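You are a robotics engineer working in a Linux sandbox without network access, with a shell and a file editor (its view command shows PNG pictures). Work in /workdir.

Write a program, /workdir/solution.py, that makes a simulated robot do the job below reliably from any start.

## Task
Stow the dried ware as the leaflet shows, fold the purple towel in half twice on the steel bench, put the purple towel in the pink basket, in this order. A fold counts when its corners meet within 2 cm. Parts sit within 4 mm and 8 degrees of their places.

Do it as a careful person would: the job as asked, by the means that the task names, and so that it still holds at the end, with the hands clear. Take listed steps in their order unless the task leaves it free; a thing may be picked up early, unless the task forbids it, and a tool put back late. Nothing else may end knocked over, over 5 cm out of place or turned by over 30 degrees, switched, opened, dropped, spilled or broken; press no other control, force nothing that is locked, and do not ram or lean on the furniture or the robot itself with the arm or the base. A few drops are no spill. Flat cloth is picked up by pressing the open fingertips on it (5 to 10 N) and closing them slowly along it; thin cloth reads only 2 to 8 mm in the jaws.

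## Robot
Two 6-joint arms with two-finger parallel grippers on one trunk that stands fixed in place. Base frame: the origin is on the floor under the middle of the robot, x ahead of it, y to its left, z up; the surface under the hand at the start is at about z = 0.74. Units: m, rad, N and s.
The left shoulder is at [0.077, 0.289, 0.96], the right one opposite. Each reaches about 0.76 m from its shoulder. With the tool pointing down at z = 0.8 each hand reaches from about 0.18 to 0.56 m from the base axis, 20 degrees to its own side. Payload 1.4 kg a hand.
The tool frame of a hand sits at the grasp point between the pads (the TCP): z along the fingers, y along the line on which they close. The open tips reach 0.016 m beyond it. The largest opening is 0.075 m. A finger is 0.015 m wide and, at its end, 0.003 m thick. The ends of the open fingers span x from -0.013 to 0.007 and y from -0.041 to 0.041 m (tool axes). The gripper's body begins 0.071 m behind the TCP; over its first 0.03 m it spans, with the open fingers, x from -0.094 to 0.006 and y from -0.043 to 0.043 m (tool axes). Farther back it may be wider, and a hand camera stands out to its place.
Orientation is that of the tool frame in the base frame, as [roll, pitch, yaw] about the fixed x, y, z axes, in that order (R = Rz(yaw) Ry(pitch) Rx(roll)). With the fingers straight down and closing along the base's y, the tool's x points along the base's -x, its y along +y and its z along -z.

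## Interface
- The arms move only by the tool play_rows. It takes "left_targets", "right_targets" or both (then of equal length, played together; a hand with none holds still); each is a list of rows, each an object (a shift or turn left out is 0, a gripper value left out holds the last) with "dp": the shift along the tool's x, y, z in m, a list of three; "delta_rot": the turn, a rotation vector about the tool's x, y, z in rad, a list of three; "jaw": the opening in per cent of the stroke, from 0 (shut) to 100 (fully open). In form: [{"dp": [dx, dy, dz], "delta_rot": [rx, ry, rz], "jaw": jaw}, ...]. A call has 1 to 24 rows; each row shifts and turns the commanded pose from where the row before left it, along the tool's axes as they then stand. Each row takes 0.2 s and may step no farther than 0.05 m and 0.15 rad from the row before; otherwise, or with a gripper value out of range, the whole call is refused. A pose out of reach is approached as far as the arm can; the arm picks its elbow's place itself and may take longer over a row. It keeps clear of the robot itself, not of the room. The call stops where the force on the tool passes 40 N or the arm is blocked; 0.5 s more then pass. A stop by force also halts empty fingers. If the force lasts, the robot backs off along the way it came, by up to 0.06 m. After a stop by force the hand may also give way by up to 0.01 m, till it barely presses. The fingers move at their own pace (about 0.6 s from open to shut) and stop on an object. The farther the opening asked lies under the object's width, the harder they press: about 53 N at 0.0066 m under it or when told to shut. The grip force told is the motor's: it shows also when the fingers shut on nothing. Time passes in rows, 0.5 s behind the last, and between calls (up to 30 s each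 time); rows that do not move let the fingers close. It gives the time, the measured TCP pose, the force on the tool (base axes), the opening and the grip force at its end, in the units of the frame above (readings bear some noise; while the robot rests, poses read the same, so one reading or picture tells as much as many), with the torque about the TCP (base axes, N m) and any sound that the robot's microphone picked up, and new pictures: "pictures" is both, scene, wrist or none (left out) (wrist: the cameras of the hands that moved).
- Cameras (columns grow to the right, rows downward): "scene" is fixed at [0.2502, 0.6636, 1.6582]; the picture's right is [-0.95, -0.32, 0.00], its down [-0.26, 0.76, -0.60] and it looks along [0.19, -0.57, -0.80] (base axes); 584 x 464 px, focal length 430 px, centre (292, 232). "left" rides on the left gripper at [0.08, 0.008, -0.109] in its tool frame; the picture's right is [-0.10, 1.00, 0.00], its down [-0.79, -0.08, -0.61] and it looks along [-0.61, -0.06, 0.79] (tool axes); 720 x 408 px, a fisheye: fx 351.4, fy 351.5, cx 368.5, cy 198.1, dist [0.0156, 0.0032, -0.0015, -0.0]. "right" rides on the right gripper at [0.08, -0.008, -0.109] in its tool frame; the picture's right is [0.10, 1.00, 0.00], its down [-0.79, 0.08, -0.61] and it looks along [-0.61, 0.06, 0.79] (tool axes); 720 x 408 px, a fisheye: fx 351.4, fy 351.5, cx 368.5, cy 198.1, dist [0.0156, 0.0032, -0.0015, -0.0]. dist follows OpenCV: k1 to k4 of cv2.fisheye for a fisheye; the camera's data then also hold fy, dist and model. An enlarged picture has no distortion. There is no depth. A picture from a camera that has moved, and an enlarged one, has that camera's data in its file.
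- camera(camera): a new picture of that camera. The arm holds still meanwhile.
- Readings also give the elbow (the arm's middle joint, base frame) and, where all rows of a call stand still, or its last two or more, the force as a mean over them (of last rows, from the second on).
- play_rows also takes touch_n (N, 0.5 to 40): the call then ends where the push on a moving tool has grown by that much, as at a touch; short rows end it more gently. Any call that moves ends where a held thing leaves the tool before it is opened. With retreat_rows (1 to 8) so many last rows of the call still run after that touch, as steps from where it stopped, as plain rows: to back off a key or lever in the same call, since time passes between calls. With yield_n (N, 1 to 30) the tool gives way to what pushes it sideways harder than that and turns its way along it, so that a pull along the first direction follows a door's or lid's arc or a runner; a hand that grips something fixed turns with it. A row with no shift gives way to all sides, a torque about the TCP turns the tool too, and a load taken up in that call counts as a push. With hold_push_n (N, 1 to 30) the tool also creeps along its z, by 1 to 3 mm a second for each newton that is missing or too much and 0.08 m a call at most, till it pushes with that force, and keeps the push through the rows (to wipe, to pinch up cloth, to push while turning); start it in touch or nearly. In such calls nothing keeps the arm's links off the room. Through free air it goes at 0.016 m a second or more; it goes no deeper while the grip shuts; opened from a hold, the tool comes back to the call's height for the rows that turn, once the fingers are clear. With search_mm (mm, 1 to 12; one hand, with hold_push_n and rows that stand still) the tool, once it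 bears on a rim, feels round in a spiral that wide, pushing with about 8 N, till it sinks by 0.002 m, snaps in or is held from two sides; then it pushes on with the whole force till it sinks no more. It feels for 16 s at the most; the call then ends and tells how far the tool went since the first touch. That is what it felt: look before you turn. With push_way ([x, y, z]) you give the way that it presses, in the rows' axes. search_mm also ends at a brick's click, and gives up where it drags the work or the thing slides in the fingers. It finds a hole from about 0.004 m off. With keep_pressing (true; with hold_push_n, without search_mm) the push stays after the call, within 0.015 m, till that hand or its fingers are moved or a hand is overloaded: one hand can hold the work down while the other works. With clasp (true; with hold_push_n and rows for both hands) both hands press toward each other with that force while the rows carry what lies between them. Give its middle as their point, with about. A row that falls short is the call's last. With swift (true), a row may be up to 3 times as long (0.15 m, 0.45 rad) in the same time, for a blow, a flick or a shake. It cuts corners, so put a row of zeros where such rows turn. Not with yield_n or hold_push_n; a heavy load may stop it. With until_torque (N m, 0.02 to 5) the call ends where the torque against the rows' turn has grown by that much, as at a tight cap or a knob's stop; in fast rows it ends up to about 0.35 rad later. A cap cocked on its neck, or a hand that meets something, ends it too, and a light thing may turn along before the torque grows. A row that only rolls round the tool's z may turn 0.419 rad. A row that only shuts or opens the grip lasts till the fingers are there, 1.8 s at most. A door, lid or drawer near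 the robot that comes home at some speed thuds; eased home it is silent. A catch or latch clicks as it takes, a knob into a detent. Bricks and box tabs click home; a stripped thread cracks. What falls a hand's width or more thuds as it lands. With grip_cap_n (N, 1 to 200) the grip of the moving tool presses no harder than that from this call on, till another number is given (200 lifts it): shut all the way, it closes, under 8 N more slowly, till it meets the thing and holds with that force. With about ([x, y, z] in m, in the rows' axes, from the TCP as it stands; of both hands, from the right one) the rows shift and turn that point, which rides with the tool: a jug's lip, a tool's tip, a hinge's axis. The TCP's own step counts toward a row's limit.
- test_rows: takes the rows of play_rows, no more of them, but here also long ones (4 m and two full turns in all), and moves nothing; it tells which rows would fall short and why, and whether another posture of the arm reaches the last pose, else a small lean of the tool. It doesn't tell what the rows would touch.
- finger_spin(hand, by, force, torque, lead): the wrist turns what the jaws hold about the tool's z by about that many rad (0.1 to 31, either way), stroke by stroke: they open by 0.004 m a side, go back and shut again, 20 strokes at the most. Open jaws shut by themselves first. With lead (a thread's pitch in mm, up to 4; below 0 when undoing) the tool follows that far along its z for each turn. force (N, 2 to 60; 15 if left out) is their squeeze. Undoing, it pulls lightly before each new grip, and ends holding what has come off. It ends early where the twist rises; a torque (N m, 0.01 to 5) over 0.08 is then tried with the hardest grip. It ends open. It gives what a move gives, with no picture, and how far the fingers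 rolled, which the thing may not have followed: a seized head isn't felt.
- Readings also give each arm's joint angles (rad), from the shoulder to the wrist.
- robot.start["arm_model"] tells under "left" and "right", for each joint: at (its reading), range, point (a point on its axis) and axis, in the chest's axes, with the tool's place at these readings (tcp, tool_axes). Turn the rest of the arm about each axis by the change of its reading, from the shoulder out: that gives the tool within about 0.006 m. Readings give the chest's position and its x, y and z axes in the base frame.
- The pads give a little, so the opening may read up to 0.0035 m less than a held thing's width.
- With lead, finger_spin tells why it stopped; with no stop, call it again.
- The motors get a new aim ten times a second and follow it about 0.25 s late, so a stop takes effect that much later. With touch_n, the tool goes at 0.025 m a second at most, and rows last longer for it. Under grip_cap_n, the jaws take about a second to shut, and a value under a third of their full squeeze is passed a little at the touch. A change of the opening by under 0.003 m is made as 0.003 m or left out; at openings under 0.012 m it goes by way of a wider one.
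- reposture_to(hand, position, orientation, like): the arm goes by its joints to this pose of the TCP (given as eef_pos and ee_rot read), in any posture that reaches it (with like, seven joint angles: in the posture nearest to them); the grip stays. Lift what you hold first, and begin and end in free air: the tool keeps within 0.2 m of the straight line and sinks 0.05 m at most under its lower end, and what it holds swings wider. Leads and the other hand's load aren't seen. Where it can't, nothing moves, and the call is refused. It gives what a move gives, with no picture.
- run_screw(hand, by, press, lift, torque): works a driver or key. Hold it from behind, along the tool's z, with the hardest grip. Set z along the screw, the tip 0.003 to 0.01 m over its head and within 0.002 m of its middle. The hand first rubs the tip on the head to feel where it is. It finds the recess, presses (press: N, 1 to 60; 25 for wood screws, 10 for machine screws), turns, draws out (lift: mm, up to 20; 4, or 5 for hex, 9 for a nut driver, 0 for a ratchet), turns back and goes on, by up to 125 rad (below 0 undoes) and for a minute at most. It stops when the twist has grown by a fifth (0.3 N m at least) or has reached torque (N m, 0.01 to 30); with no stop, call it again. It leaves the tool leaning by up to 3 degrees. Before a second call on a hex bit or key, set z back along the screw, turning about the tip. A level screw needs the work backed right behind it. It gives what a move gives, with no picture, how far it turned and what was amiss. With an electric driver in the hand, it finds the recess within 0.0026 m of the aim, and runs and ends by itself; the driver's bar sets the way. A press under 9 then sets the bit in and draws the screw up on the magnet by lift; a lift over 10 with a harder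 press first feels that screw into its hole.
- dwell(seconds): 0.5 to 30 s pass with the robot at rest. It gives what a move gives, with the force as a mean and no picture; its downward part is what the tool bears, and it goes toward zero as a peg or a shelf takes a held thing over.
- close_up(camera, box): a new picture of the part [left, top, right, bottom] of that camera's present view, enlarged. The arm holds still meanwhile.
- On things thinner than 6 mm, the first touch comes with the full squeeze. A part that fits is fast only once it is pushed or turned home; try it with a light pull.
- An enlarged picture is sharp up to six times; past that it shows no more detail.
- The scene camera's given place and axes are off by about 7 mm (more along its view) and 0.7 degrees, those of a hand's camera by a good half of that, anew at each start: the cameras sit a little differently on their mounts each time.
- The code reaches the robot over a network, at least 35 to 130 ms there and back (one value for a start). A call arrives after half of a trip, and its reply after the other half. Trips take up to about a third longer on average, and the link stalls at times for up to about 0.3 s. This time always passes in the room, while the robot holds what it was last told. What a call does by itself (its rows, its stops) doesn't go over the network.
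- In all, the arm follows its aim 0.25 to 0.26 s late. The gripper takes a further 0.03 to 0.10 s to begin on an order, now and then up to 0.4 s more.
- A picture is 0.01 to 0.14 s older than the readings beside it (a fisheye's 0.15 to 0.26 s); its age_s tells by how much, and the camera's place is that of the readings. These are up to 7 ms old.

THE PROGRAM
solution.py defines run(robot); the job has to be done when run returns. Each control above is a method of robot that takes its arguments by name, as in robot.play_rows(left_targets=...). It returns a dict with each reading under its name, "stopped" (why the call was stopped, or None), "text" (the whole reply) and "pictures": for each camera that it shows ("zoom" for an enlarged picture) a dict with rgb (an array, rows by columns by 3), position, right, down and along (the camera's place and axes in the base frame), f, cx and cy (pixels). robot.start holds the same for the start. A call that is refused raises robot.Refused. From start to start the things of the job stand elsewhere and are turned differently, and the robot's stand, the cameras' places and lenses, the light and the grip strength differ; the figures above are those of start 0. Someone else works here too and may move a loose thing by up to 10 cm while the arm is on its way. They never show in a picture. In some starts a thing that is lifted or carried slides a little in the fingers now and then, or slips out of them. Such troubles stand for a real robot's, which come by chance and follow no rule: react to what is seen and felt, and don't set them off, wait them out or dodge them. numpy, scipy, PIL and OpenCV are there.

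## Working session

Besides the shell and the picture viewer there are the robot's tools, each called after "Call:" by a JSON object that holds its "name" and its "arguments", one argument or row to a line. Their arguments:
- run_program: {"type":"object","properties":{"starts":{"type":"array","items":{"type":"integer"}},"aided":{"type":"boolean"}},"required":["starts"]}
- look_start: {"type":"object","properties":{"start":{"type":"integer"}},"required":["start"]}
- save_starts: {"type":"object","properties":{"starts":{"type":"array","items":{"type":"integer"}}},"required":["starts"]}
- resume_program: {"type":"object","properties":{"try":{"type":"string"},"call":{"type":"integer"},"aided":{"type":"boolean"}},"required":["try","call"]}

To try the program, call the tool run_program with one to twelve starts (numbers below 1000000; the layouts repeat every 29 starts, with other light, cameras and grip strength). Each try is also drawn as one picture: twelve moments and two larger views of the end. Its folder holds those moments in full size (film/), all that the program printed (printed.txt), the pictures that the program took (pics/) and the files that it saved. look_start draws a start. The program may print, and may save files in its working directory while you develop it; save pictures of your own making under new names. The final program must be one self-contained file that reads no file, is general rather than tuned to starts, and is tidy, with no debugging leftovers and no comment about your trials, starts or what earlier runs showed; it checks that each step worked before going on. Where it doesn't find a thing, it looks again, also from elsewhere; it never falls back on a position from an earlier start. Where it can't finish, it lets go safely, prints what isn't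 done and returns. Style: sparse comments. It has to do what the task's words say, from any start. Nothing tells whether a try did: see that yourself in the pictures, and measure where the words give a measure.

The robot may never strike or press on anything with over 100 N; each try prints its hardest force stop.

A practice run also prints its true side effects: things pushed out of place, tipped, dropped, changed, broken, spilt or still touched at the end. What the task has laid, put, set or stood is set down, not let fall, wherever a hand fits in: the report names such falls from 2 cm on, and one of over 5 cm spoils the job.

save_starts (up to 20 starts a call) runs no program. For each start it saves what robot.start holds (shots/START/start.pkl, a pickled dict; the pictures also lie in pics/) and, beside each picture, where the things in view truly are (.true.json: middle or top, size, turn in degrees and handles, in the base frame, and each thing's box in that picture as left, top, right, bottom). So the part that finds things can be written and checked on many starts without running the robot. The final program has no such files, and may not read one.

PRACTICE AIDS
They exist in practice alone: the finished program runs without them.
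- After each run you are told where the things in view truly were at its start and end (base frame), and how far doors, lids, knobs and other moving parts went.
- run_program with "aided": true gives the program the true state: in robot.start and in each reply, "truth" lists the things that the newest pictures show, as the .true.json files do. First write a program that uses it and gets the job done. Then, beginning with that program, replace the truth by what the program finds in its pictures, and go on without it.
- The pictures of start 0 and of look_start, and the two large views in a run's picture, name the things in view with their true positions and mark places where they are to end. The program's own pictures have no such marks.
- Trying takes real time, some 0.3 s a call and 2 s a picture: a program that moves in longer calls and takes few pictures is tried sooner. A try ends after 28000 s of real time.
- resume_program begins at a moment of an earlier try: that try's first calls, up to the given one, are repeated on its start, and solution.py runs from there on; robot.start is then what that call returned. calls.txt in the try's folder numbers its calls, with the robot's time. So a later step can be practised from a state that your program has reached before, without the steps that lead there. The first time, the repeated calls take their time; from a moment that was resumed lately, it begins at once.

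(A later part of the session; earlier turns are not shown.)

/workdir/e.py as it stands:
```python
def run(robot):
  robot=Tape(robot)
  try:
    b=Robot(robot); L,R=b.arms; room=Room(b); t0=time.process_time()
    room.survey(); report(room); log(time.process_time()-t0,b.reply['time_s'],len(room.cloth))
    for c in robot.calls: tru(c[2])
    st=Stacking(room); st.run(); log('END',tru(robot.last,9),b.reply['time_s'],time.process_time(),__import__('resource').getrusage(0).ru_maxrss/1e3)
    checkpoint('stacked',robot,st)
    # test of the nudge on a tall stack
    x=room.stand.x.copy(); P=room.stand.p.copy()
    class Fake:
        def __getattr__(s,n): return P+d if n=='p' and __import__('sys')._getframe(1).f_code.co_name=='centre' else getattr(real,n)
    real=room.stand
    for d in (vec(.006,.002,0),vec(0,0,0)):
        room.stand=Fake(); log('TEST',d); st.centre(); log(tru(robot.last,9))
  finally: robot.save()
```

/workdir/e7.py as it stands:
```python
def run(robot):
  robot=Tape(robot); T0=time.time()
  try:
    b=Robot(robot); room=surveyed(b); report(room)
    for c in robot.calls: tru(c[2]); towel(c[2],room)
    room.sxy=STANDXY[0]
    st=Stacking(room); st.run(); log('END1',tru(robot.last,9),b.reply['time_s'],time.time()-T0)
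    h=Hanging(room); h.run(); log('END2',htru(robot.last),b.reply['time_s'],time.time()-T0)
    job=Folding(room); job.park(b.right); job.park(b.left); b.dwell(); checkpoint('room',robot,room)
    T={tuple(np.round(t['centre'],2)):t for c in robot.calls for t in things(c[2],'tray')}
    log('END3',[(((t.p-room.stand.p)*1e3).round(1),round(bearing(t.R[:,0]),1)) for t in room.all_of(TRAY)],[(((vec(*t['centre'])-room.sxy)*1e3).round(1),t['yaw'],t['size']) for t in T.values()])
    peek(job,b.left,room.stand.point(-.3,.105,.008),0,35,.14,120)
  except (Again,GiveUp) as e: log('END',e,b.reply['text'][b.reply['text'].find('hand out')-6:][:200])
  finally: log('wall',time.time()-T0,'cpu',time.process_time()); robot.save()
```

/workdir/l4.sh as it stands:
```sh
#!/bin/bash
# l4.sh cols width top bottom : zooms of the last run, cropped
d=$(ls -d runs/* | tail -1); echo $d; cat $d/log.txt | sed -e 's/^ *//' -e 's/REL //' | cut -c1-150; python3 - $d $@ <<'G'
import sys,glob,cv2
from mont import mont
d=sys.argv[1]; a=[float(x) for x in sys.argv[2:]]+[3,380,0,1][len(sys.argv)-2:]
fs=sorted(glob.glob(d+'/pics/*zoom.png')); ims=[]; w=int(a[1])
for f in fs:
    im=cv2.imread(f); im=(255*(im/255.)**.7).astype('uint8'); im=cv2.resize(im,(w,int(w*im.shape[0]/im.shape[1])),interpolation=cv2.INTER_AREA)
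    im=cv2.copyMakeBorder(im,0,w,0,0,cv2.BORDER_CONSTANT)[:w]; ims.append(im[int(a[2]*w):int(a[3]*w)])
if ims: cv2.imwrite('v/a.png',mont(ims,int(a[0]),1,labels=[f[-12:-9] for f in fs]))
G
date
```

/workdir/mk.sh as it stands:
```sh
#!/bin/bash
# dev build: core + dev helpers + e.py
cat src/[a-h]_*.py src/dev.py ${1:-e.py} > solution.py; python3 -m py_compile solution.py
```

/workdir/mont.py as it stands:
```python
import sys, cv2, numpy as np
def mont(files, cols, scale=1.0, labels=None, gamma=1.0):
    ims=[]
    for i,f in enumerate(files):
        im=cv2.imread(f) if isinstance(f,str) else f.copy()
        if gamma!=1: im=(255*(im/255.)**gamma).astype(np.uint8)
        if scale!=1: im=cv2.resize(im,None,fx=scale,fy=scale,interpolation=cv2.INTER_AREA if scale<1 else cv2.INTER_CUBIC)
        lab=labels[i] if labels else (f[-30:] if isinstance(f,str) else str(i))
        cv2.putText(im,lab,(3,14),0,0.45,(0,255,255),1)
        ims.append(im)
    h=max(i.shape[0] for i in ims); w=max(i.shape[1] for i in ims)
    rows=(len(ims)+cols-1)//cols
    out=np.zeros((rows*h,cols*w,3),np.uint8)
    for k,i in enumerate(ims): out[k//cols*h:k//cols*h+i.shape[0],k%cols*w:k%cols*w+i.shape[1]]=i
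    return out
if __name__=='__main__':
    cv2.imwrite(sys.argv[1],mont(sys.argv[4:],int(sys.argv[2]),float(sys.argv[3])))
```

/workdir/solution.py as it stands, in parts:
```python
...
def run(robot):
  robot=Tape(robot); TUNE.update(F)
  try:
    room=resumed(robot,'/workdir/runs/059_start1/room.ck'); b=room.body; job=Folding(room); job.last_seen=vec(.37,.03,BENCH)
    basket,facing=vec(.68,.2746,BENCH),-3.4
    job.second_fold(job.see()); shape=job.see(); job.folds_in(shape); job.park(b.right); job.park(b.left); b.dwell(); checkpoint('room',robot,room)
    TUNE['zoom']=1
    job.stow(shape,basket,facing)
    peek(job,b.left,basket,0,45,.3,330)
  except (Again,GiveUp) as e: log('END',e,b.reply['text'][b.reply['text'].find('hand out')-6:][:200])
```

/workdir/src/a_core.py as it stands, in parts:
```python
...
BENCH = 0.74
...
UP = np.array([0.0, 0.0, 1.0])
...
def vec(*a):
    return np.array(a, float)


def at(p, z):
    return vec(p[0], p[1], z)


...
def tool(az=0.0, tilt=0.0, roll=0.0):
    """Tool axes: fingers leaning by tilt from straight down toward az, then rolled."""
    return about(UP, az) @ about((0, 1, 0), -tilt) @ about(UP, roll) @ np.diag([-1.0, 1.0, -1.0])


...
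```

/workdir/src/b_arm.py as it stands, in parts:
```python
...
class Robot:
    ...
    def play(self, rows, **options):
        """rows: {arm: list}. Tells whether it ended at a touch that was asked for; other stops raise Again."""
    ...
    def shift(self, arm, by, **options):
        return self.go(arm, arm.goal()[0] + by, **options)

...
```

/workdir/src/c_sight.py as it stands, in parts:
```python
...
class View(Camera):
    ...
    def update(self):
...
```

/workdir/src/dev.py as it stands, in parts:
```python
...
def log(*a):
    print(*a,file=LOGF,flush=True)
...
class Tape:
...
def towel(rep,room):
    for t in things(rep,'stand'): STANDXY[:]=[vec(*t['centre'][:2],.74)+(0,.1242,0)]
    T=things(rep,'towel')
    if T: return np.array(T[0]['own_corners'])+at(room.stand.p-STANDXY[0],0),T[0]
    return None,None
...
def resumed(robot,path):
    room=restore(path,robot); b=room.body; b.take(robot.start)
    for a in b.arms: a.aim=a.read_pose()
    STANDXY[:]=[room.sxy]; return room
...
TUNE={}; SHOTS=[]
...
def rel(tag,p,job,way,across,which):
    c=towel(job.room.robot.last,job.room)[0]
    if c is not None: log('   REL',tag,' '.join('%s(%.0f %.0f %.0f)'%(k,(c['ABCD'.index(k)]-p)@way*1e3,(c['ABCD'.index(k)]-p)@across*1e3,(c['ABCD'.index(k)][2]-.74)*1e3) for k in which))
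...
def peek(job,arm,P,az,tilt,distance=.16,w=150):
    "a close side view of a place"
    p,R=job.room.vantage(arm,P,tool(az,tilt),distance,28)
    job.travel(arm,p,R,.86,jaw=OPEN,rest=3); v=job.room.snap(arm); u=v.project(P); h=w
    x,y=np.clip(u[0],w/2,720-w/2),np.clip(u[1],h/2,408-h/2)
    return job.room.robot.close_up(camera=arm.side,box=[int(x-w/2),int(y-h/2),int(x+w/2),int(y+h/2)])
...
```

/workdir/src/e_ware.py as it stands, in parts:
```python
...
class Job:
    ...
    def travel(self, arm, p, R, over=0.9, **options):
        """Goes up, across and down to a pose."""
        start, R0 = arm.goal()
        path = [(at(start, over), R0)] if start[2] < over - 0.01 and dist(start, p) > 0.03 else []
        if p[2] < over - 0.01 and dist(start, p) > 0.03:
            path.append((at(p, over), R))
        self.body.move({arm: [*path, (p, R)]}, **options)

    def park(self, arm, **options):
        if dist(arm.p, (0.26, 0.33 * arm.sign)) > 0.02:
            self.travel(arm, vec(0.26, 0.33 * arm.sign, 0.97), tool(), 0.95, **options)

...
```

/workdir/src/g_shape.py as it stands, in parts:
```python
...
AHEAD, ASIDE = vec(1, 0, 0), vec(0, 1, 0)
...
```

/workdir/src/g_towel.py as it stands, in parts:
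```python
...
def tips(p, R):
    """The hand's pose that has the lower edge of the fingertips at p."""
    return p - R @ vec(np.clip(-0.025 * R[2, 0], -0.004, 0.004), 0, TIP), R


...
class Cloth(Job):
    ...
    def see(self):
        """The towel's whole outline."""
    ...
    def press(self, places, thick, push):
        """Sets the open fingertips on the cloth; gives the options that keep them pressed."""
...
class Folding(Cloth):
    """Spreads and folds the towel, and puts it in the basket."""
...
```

View /workdir/v/a.png

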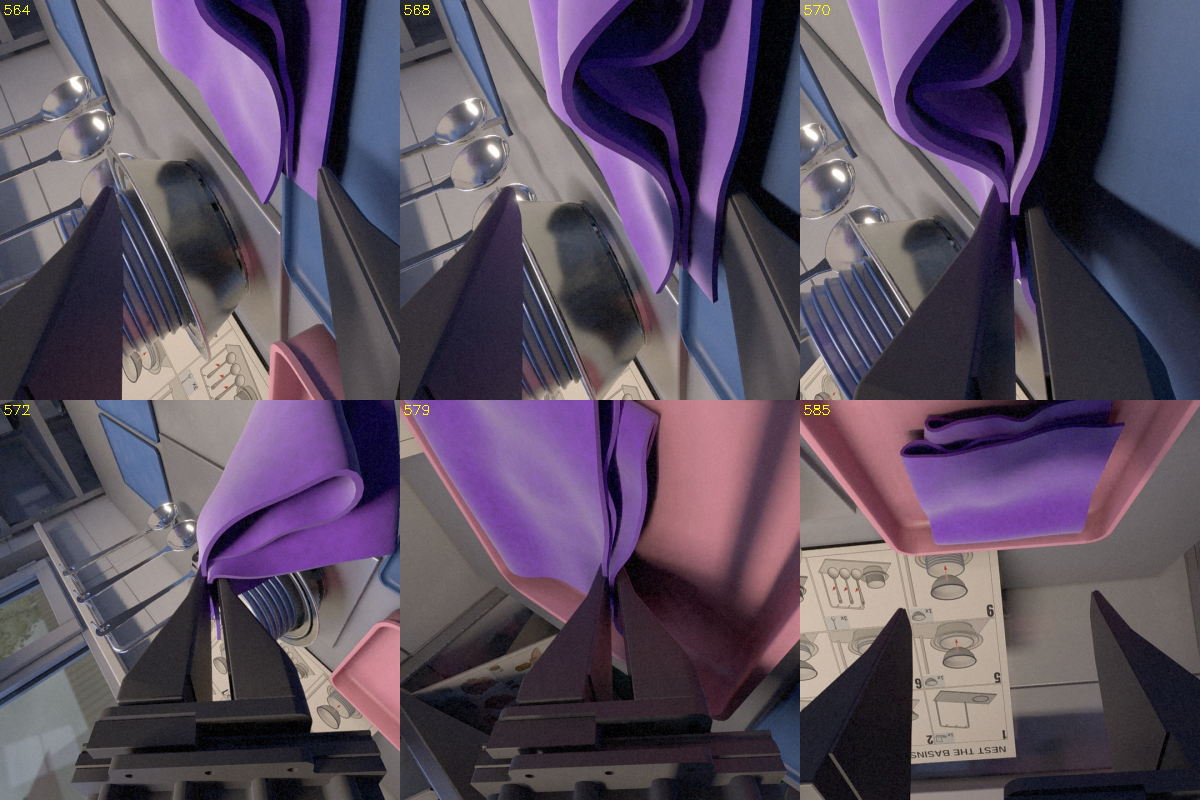

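```bash
cd /workdir; cp e6.py e6_R2.py; cat > e6.py <<'E'
def run(robot):
  robot=Tape(robot); TUNE.update(over=.016)
  try:
    room=resumed(robot,'/workdir/runs/059_start1/room.ck'); b=room.body; job=Folding(room); job.last_seen=vec(.37,.03,BENCH)
    job.see(); job.park(b.left); arm=b.right
    c=towel(robot.last,room)[0]; here=at(c[0],BENCH)
    peek(job,arm,at(c[3],BENCH+.005),70,55,.16,150)
    R=tool(20,10)
    for d,hold in ((.006,0),(.006,8),(.02,0)):
      P=at(c[3],BENCH+.004)+vec(-d,.012,0)
      job.travel(arm,*tips(P+.03*UP,R),.8,jaw=0,rest=2)
      o=job.press({arm:(P,R)},0.002,8)
      if hold: b.play({arm:[{}]*24},**o)
      rel('pressed',here,job,AHEAD,ASIDE,'AD')
      b.shift(arm,.03*UP,step=.01,rest=3)
      rel('lifted',here,job,AHEAD,ASIDE,'AD')
    peek(job,arm,at(c[3],BENCH+.005),70,55,.16,150)
    job.park(arm); arm=b.left
    P=at(c[2],BENCH+.014)+vec(-.012,-.006,0); R=tool(-20,10)
    job.travel(arm,*tips(P+.03*UP,R),.8,jaw=0,rest=2)
    rel('before',here,job,AHEAD,ASIDE,'BC')
    o=job.press({arm:(P,R)},0.002,8)
    rel('pressed',here,job,AHEAD,ASIDE,'BC')
    b.shift(arm,.03*UP,step=.01,rest=3)
    rel('lifted',here,job,AHEAD,ASIDE,'BC')
  except (Again,GiveUp) as e: log('END',e,b.reply['text'][b.reply['text'].find('hand out')-6:][:200])
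E
./mk.sh e6.py
```

```text
(no output)
```

Call:
{"name": "resume_program", "arguments": {
  "try": "059_start1",
  "call": 477,
  "aided": true
}}

```text
start 1: the program ran to its end; ended at 809 s after 37 calls; force stops 0; side effects: none; picture: runs/064_start1/film.png
truly, at the start (base frame, m): ware stand middle [0.645, -0.081, 0.881], turned -90.0 degrees; large nesting basin middle [0.472, -0.532, 0.773], turned -90.0 degrees; small nesting basin middle [0.315, -0.395, 0.77], turned -90.0 degrees; blue-rimmed rice bowl middle [0.4, 0.31, 0.771], turned -90.0 degrees; blue-rimmed rice bowl middle [0.289, 0.411, 0.771], turned -90.0 degrees; blue-rimmed rice bowl middle [0.289, 0.209, 0.771], turned -90.0 degrees; blue-rimmed rice bowl middle [0.511, 0.411, 0.771], turned -90.0 degrees; blue-rimmed rice bowl middle [0.511, 0.209, 0.771], turned -90.0 degrees; blue-rimmed rice bowl middle [0.29, -0.568, 0.771], turned -90.0 degrees; short ladle middle [0.629, -0.47, 0.753], turned -90.0 degrees; short ladle middle [0.685, -0.51, 0.753], turned 90.0 degrees; short ladle middle [0.741, -0.47, 0.753], turned -90.0 degrees; purple towel middle [0.362, -0.088, 0.755], its own corners [[0.415, -0.128, 0.741], [0.387, -0.032, 0.741], [0.278, 0.004, 0.742], [0.32, -0.244, 0.745]], 45% lying open; steel bench top [0.62, -0.28, 0.74], turned -90.0 degrees; ware basket top [0.685, 0.272, 0.744], turned -93.0 degrees; blue draining tray middle [0.4, -0.47, 0.745], turned -90.0 degrees
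truly, at the end (base frame, m): ware stand middle [0.645, -0.08, 0.881], turned -90.0 degrees; large nesting basin middle [0.645, 0.044, 0.777], turned 4.0 degrees; small nesting basin middle [0.645, 0.043, 0.778], turned 51.0 degrees; blue-rimmed rice bowl middle [0.646, 0.045, 0.792], turned 158.0 degrees; blue-rimmed rice bowl middle [0.646, 0.045, 0.821], turned 155.0 degrees; blue-rimmed rice bowl middle [0.646, 0.045, 0.812], turned 42.0 degrees; blue-rimmed rice bowl middle [0.646, 0.045, 0.801], turned -135.0 degrees; blue-rimmed rice bowl middle [0.646, 0.045, 0.782], turned -22.0 degrees; blue-rimmed rice bowl middle [0.646, 0.045, 0.831], turned 87.0 degrees; short ladle middle [0.69, -0.093, 0.895], turned 4.0 degrees; short ladle middle [0.685, -0.173, 0.895], turned 3.0 degrees; short ladle middle [0.685, -0.253, 0.895], turned 6.0 degrees; purple towel middle [0.382, 0.028, 0.746], its own corners [[0.435, -0.112, 0.741], [0.451, 0.155, 0.754], [0.464, 0.159, 0.76], [0.441, -0.116, 0.749]], 51% lying open; steel bench top [0.62, -0.28, 0.74], turned -90.0 degrees; ware basket top [0.685, 0.272, 0.744], turned -93.0 degrees; blue draining tray middle [0.4, 0.31, 0.745], turned -90.0 degrees
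```

```bash
cd /workdir; ./l4.sh 2 480 0 1
```

```text
runs/064_start1
754.7 see 422 -110 2 | 439 157 14 | 451 160 23 | 428 -113 9 open 0.51 top 32 gap 0.0 0.0
GAPS AD(6 -3 7) BC(12 3 9)
pressed A(0 0 1) D(7 -2 7)
lifted A(0 0 2) D(6 -4 9)
pressed A(0 0 1) D(7 -2 7)
lifted A(0 0 2) D(6 -4 9)
pressed A(0 0 1) D(6 -4 8)
lifted A(0 0 1) D(6 -4 9)
before B(17 267 14) C(29 270 23)
pressed B(17 266 11) C(30 271 14)
lifted B(16 267 14) C(29 271 20)
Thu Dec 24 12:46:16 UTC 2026
```

View /workdir/v/a.png

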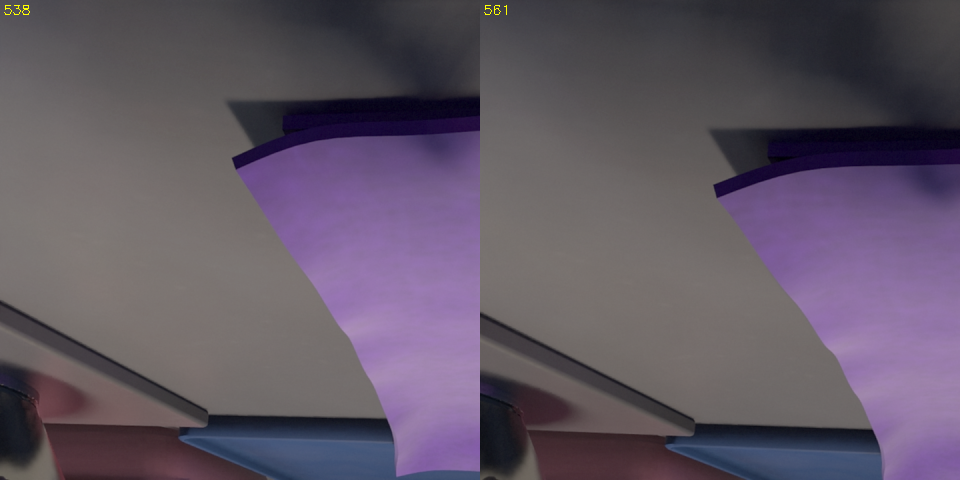

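```bash
cd /workdir; grep -h "AGAIN" runs/0[3-5]*/log.txt | sed -e 's/^ *//' | cut -c1-60 | sort | uniq -c | sort -rn | head -20; echo; grep -l "corner is not where" runs/0*/log.txt | tr '\n' ' '; echo; grep -h "hover \[" runs/0[3-5]*/log.txt | tr -d '[]' | awk '{d=sqrt($2*$2+$3*$3); n++; if(d>6)b++; s+=d*d} END{print n,b,sqrt(s/n)}'; for d in runs/04[0-9]_*; do grep -m1 " see " $d/log.txt | cut -c1-70 | sed "s|^|${d:5} |"; done | awk '{print $1,$4,$5}' | sort -t_ -k2 | awk '{printf "%s:%s,%s  ",$1,$2,$3}' | cut -c1-1500
```

```text
     13 AGAIN only one layer is in the fingers
      3 AGAIN the right hand cannot reach [ 0.329 -0.279  0.88 ]
      2 AGAIN the right hand cannot reach [ 0.33  -0.279  0.88 ]
      1 AGAIN the towel was moved
      1 AGAIN the towel is not in the fingers
      1 AGAIN the right hand cannot reach [ 0.33  -0.278  0.88 ]
      1 AGAIN the left hand cannot reach [0.464 0.204 0.887]
      1 AGAIN stopped in row 4 (left hand): the held thing left the 
      1 AGAIN stopped in row 15 (left hand): the arm was blocked (ha
      1 AGAIN out of reach
      1 AGAIN it is not in the hand
      1 AGAIN a corner is not where it should be

runs/036_start1/log.txt runs/040_start24/log.txt 
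200 24 4.56989
042_start0:358,-174  047_start0:358,-174  049_start0:358,-174  043_start0:358,-175  041_start0:359,-174  040_start1:402,-125  042_start1:402,-125  043_start1:402,-125  047_start1:402,-125  049_start1:402,-125  042_start10:359,-224  043_start10:359,-224  040_start11:414,-174  040_start12:405,-175  040_start13:413,-181  047_start14:351,-230  049_start14:351,-230  049_start15:365,-124  047_start15:365,-125  047_start2:371,-124  049_start2:371,-124  041_start2:372,-125  042_start2:372,-125  043_start2:372,-125  040_start24:417,-128  041_start25:418,-174  042_start25:418,-174  043_start25:418,-174  041_start26:407,-181  041_start27:418,-170  041_start28:416,-126  040_start3:417,-127  049_start3:417,-127  047_start4:360,-220  043_start4:361,-220  041_start4:361,-221  042_start4:361,-221  049_start4:361,-221  042_start6:406,-78  040_start6:407,-77  043_start6:407,-78  047_start6:407,-78  049_start6:407,-78  044_start6:445,-233  045_start6:445,-233  046_start6:445,-233  041_start7:356,-226  042_start9:406,-177  043_start9:406,-177  047_start9:406,-177  049_start9:406,-177  040_start9:407,-178  
```

```bash
cd /workdir; sed -n 110,424p src/e_ware.py
```

```text
        inner = dist(p - 0.2 * R[:, 2], arm.foot)
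        if room < 0.002 or inner < 0.13:
            return 9.0
        return 0.35 * max(0, 1 - reach / 0.3) + 0.4 * max(0, 1 - room / 0.015) + 0.2 * max(0, 1 - inner / 0.2)


class Stacking(Job):
    """Nests the basins and bowls on the stand's ring."""

    def __init__(self, room):
        super().__init__(room)
        self.stack, self.upset = [], []
        self.last_seen, self.dropped = room.stand.p, False

    def offset(self, thing):
        return at(thing.point(0, 0, 0.04) - self.room.stand.p, 0)

    def seat(self):
        """Where the foot of the next vessel belongs."""
        axis, level = self.room.stand.p, len(self.stack)
        if level < 3:
            return at(axis, BENCH + SEATS[level])
        off, usual = limited(self.offset(self.stack[-1]), 0.008), BENCH + SEATS[2] + BOWL_STEP * (level - 3)
        z = usual + 0.7 * np.clip(self.stack[-1].p[2] - usual, -0.004, 0.006)
        return at(axis + off - limited(off, 0.0015), z + BOWL_STEP)

    def hover(self):
        return max([BENCH + 0.04] + [t.p[2] + t.kind.height for t in self.stack]) + 0.012

    def plan(self, arm, thing, seat):
        """The pinch that suits both the vessel's place and its seat; None if there is none."""
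        seated, home, plans = Thing(thing.kind, seat), arm.azimuth(seat) + 180, []
        for side in (1, -1):
            for lean in (0, -12, -24, -36, -45):
                there = min(self.ease(arm, *pinch_pose(seated, home + a, side, lean), 0.02, self.stack,
                                      self.hover() - seat[2], 0.12) for a in range(-90, 91, 10))
                if there < 1:
                    here, azimuth = min((self.ease(arm, *pinch_pose(thing, a, side, lean), AJAR, [thing], 0.07), a)
                                        for a in range(0, 360, 10))
                    plans.append((here + there + abs(lean) / 100, azimuth, side, lean))
        return min(plans)[1:] if plans and min(plans)[0] < 5 else None

    def spare_places(self, kind, near):
        """Free flat places for a vessel between the robot and the stand, the nearest first."""
        room, places = self.room, []
        for x in np.arange(0.27, room.stand.p[0] - 0.04, 0.02):
            for y in np.arange(-0.5, 0.3, 0.02) + room.stand.p[1]:
                z = room.ground(vec(x, y, 0), kind.discs[-1][0])
                if z and all(dist((x, y), t.p) > t.kind.radius + kind.radius + 0.02 for t in room.things if t.kind.discs):
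                    places.append(vec(x, y, z))
        return sorted(places, key=lambda p: dist(p, near))

    def route(self, thing):
        """The arm that takes a vessel, and where to: its seat or, if that is too far, within the other arm's reach."""
        arm, seat = self.nearest_arm(thing.p), self.seat()
        for hand in (arm, self.other(arm)):
            if self.plan(hand, thing, seat):
                return hand, seat, True
        for place in self.spare_places(thing.kind, self.other(arm).foot)[:120:4]:
            if self.plan(arm, thing, place) and self.plan(self.other(arm), Thing(thing.kind, place), seat):
                return arm, place, False
        raise GiveUp(f"a {thing.kind.name} is out of reach")

    def relocate(self, view, thing):
        """Replaces a listed vessel by what this picture shows of it."""
        self.room.forget(thing)
        self.last_seen = thing.p
        seen = self.room.locate(view, thing.kind, thing.p)
        if seen is None:
            raise Again("it is not where it was")
        self.room.things.append(seen)
        log('   moved %.1f tilt %.1f' % (1e3 * dist(seen.p, thing.p), seen.tilt))
        return seen

    def pick(self, arm, thing, seat):
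        body, room = self.body, self.room
        for _ in range(4):
            pinch = self.plan(arm, thing, seat)
            log('plan', thing.kind.name, arm.side, pinch, body.reply['time_s'])
            if pinch is None:
                raise Again("there is no pinch for it")
            p, R = pinch_pose(thing, *pinch)
            self.travel(arm, p - 0.035 * R[:, 2] + 0.025 * UP, R, 0.88, jaw=AJAR, rest=3)
            before, thing = thing, self.relocate(room.look(arm), thing)
            if dist(before.p, thing.p) < 0.012:
                break
        p, R = pinch_pose(thing, *pinch)
        body.go(arm, p - 0.02 * R[:, 2], R, step=0.02, rest=3)
        before, thing = thing, self.relocate(room.snap(arm), thing)
        if dist(before.p, thing.p) > 0.006:
            raise Again("it was moved")
        p, R = pinch_pose(thing, *pinch)
        body.trim(arm, p - 0.02 * R[:, 2], R, 0.002, 1)
        body.shift(arm, 0.02 * R[:, 2], step=0.008, rest=1)
        body.trim(arm, p, R, 0.001, 2)
        log('   miss', (R.T @ (arm.p - p) * 1e3).round(1))
        p, R = arm.pose
        room.forget(thing)
        body.grip([arm], 0.012, 2)
        body.grip([arm], 0)
        arm.burden = PINCH[thing.kind][4]
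        body.shift(arm, 0.015 * UP, step=0.008, rest=3)
        return self.in_hand(arm, room.snap(arm), (thing.kind, R.T @ (thing.p - p), R.T @ thing.R))

    def holding(self, arm, held, centre, spin=0.0, R=None):
        """The hand's pose that holds the vessel upright at a place, turned by whole facets."""
        R = arm.R if R is None else R
        R = upright(R @ held[2][:, 2]) @ R
        yaw = bearing(R @ held[2][:, 0])
        R = about(UP, FACET * round((yaw + spin) / FACET) - yaw) @ R
        return centre - R @ held[1], R

    def best_spin(self, arm, held, seat, high):
        for spare in (0.02, -0.04, -0.1):
            cost, spin = min((self.ease(arm, *self.holding(arm, held, seat, s), 0.02, self.stack, high - seat[2], spare)
                              + abs(s) / 2000, s) for s in np.arange(-180, 180, FACET))
            if cost < 5:
                return spin
        raise Again("it sits badly in the hand")

    def carry(self, arm, held, seat, high):
        """Brings a vessel over its seat, as low as the things on the way allow."""
        low = BENCH + 0.072
        first = self.holding(arm, held, at(self.carried(arm, held).p, low))
        last = self.holding(arm, held, at(seat, high), self.best_spin(arm, held, seat, high))
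        before = last[0] - 0.1 * heading(arm.azimuth(seat)) * (high > low), last[1]
        middle = arm.midway(first, before)
        middle = self.holding(arm, held, at(middle[0] + middle[1] @ held[1], max(high, low)), R=middle[1])
        self.body.move({arm: [first, middle, before, last]}, step=0.03, angle=0.1, rest=3)
        return self.in_hand(arm, self.room.look(arm, [self.carried(arm, held)]), held)

    def set_down(self, arm, held, seat, nested):
        """Lets a vessel go just above its seat, where the outer finger is still clear of the rim below."""
        body, room, kind = self.body, self.room, held[0]
        away = unit(at(seat - arm.p, 0))
        tight = nested and kind is SMALL_BASIN
        seat = seat + (0.002 * UP + 0.0055 * away if tight else 0.003 * UP if nested and kind is BOWL else 0.0015 * UP)
        p, R = self.holding(arm, held, seat + 0.007 * UP)
        body.trim(arm, at(p, arm.p[2]), R, 0.002, 1)
        body.shift(arm, (p[2] - arm.p[2]) * UP, step=0.012, rest=1)
        body.trim(arm, p, R, 0.001, 2)
        held = self.in_hand(arm, room.snap(arm), held)
        body.trim(arm, *self.holding(arm, held, seat), 0.001, 3)
        log('   near ', ((self.carried(arm, held).p - at(room.stand.p, BENCH)) * 1e3).round(1), arm.force, tru(body.reply))
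        body.shift(arm, -0.002 * away, jaw=arm.gap + (0.0055 if tight else 0.012), rest=1)
        log('   open ', ((self.carried(arm, held).p - at(room.stand.p, BENCH)) * 1e3).round(1), arm.force, tru(body.reply))
        arm.burden = 0
        if tight:
            body.grip([arm], arm.gap + 0.012, 4, 0.0062 * arm.R[:, 1] * np.sign(arm.R[:, 1] @ away))
        body.shift(arm, -(PINCH[kind][3] + 0.012) * arm.R[:, 2] - 0.005 * away * tight, step=0.006)
        log('   back ', 'away', away[:2].round(2), arm.force, tru(body.reply))
        body.shift(arm, 0.035 * UP - 0.005 * arm.R[:, 2], jaw=AJAR, rest=3)

    def measure(self, arm, kind, around, view=None, others=()):
        """The vessel that lies at a place in the stack, or None."""
        thing = Thing(kind, around, spread=vec(0.004, 0.004, 0.002, 0.03, 0.03, 1e-5) if kind is BOWL else STANDING)
        view = view or self.room.look(arm, [thing])
        clear = view.polish(thing, others)
        log('   measure', kind.name[0], '%.2f' % clear, (self.offset(thing)[:2] * 1e3).round(1), 'z %.1f tilt %.1f' % ((thing.p[2] - BENCH) * 1e3, thing.tilt), tru(self.body.robot.last, 3), ''.join(t.kind.name[0] for t in view.marks))
        thing.landmark = False
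        return thing if clear > 0.8 * CLEAR[kind] else None

    def look_at_ring(self, arm, tilt=24, roll=90):
        ring = self.room.stand.p
        self.park(self.other(arm))
        p = at(ring - 0.085 * heading(arm.azimuth(ring)), max(0.87, self.hover() + 0.045))
        self.travel(arm, *arm.leaned(p, tool(arm.azimuth(ring), tilt, roll), 0.1), jaw=AJAR, rest=3)
        return self.room.look(arm)

    def exposed(self):
        """The vessels of the stack that can still be seen and moved, from the top down."""
        return self.stack[::-1][:2 if len(self.stack) == 2 else 1]

    def remeasure(self, arm):
        for hand in (arm, self.other(arm)):
            view, seen = self.look_at_ring(hand), []
            for thing in self.exposed():
                seen.append(self.measure(hand, thing.kind, thing.p, view, [t for t in seen if t]))
                if seen[-1]:
                    self.stack[self.stack.index(thing)] = self.room.things[self.room.things.index(thing)] = seen[-1]
            if seen[0]:
                return
        raise Again("the top of the stack is not seen")

    def nudge_pose(self, centre, kind, azimuth, tilt, pull):
        """The pose in which both open fingers just touch a vessel's near rim, from inside or outside."""
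        radius, height = RIMS[kind][not pull]
        x, y, z = (0.0064, 0.0041, 0.002) if pull else (-0.008, 0, 0.013)
        R = tool(azimuth, tilt)
        return centre + height * UP - np.sqrt(radius ** 2 - (FORK / 2 + y) ** 2) * heading(azimuth) - R @ vec(x, 0, z), R

    def centre(self):
        """Moves the stack's top to the middle: the two fingers, like a fork, pull or push a near rim."""
        body, exposed, ways = self.body, self.exposed(), []
        nudges = [(exposed[0], self.offset(exposed[0]), True)]
        if len(self.stack) != 3:
            nudges.append((exposed[-1], np.mean([self.offset(t) for t in exposed], axis=0), False))
        for (thing, off, pull), arm, aside in product(nudges, body.arms, range(-45, 46, 15)):
            goal = at(self.room.stand.p + self.offset(thing) - off, thing.p[2])
            azimuth = arm.azimuth(goal) + aside
            poses = [self.nudge_pose(goal, thing.kind, azimuth, tilt, pull) for tilt in range(28, 46, 3)]
            pose = next((pose for pose in poses if arm.spare(pose[0] + 0.012 * heading(azimuth) + 0.02 * UP, pose[1]) > 0.08), None)
            back = heading(azimuth) * (1 if pull else -1)
            if pose and off @ back > 0.0012 and self.ease(arm, *pose, FORK, self.stack) < 1:
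                ways.append((unit(off) @ back - abs(aside) / 400 + 0.1 * (dist(arm.p, goal) < 0.25), arm, pose, back, off))
        score, arm, (p, R), back, off = max(ways, key=lambda w: w[0], default=(0, None, (0, 0), 0, 0))
        if score < 0.4:
            return False
        log('   nudge', arm.side, back.round(2), np.degrees(np.arccos(-R[2, 2])).round())
        self.park(self.other(arm))
        start = p + off + 0.004 * back
        self.travel(arm, start + 0.025 * UP, R, max(0.9, self.hover() + 0.03), jaw=FORK, rest=3)
        self.room.look(arm)
        body.go(arm, start, R, step=0.01, rest=1)
        body.trim(arm, start, R, 0.001, 2)
        body.shift(arm, p - start, step=0.002, rest=1)
        body.trim(arm, p, R, 0.0007, 2)
        log('   nudged', ((arm.p - p) * 1e3).round(1), arm.force, tru(body.reply))
        body.move({arm: [(p + 0.006 * back + 0.003 * UP, R), (p + 0.008 * back + 0.03 * UP, R)]}, step=0.008)
        self.remeasure(arm)
        return True

    def learn_ring(self):
        """Looks at the empty ring from the postures in which the hands will work there."""
        left, right = self.body.arms
        for arm, tilt, roll in ((left, 24, -90), (left, 24, 90), (right, 24, -90), (right, 42, 90)):
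            self.look_at_ring(arm, tilt, roll)
        self.room.fixed = len(self.room.views)

    def add(self, thing):
        self.stack.append(thing)
        self.room.things.append(thing)

    def seek(self, kind):
        """Looks for a vessel that is not where it should be: on the stack, where it was last, then everywhere."""
        room, seat = self.room, self.seat()
        if dist(self.last_seen, seat) < 0.15:
            arm = self.nearest_arm(seat)
            seen = self.measure(arm, kind, seat, self.look_at_ring(arm))
            if seen and seen.p[2] > seat[2] - 0.005 and seen.tilt < 12:
                return self.add(seen)
        sweep = [vec(x, y + room.stand.p[1], BENCH) for x in (0.3, 0.52) for y in (-0.55, -0.3, -0.05, 0.2)]
        sweep.sort(key=lambda p: dist(p, self.last_seen))
        for place, aside in [(self.last_seen, 0), (self.last_seen, 40), *[(p, 0) for p in sweep]]:
            view = self.view_of(self.nearest_arm(place), at(place, BENCH + 0.04), aside)
            if view and (seen := room.locate(view, kind, at(place, BENCH), 0.25)):
                log('   found', seen.p, seen.tilt)
                self.upset += [seen.p] * self.dropped
                self.dropped = False
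                return room.things.append(seen)
        raise GiveUp(f"a {kind.name} was not found")

    def loose(self, kind):
        return [t for t in self.room.all_of(kind) if t not in self.stack]

    def put_back(self, arm):
        """After a mishap: lowers what may still be in the fingers till it stands, and lets go."""
        if arm.burden:
            self.last_seen, self.dropped = at(arm.p, BENCH), True
        if arm.burden and arm.gap > 0.0012:
            with suppress(Again):
                self.body.shift(arm, (BENCH + 0.045 - arm.p[2]) * UP, step=0.005, touch_n=8)
        self.withdraw(arm)

    def take_one(self, kind):
        """One attempt to bring a vessel of this kind to the stack, or nearer to it."""
        room = self.room
        if len(self.loose(kind)) < ORDER[len(self.stack):].count(kind):
            return self.seek(kind)
        thing = min(self.loose(kind), key=lambda t: dist(t.p, room.stand.p) + any(dist(t.p, p) < 0.03 for p in self.upset))
        arm, seat, nested = self.route(thing)
        self.park(self.other(arm))
        try:
            held = self.pick(arm, thing, seat)
            held = self.carry(arm, held, seat, self.hover() if nested else BENCH + 0.072)
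            self.set_down(arm, held, seat, nested)
        except Again:
            self.put_back(arm)
            raise
        self.last_seen = seat
        if nested:
            seen = self.measure(arm, kind, seat)
            if seen and seen.p[2] > seat[2] - 0.005:
                self.add(seen)
        elif seen := room.locate(room.look(arm), kind, seat):
            room.things.append(seen)

    def is_true(self, within):
        return all(np.linalg.norm(self.offset(thing)) < within for thing in self.exposed())

    def true_up(self):
        """Checks the vessel that was set last, by a second look where in doubt, and nudges it to its place."""
        within = 0.002 if len(self.stack) < 5 else 0.003
        if len(self.stack) in (2, len(ORDER)) or not self.is_true(within):
            self.remeasure(min(self.body.arms, key=lambda arm: dist(arm.p, self.room.stand.p)))
        for nudges in range(3):
            if self.is_true(within + 0.0004 * nudges) or not self.centre():
                return

    def run(self):
        self.learn_ring()
        for level, kind in enumerate(ORDER):
            for _ in range(3 * TRIES):
                try:
                    if len(self.stack) > level:
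                        self.true_up()
                        break
                    self.take_one(kind)
                except Again as why:
                    log('   AGAIN', why)
                    for arm in self.body.arms:
                        if arm.p[2] < 0.87:
                            self.withdraw(arm)
            if len(self.stack) == level:
                raise GiveUp(f"a {kind.name} could not be stacked")
```

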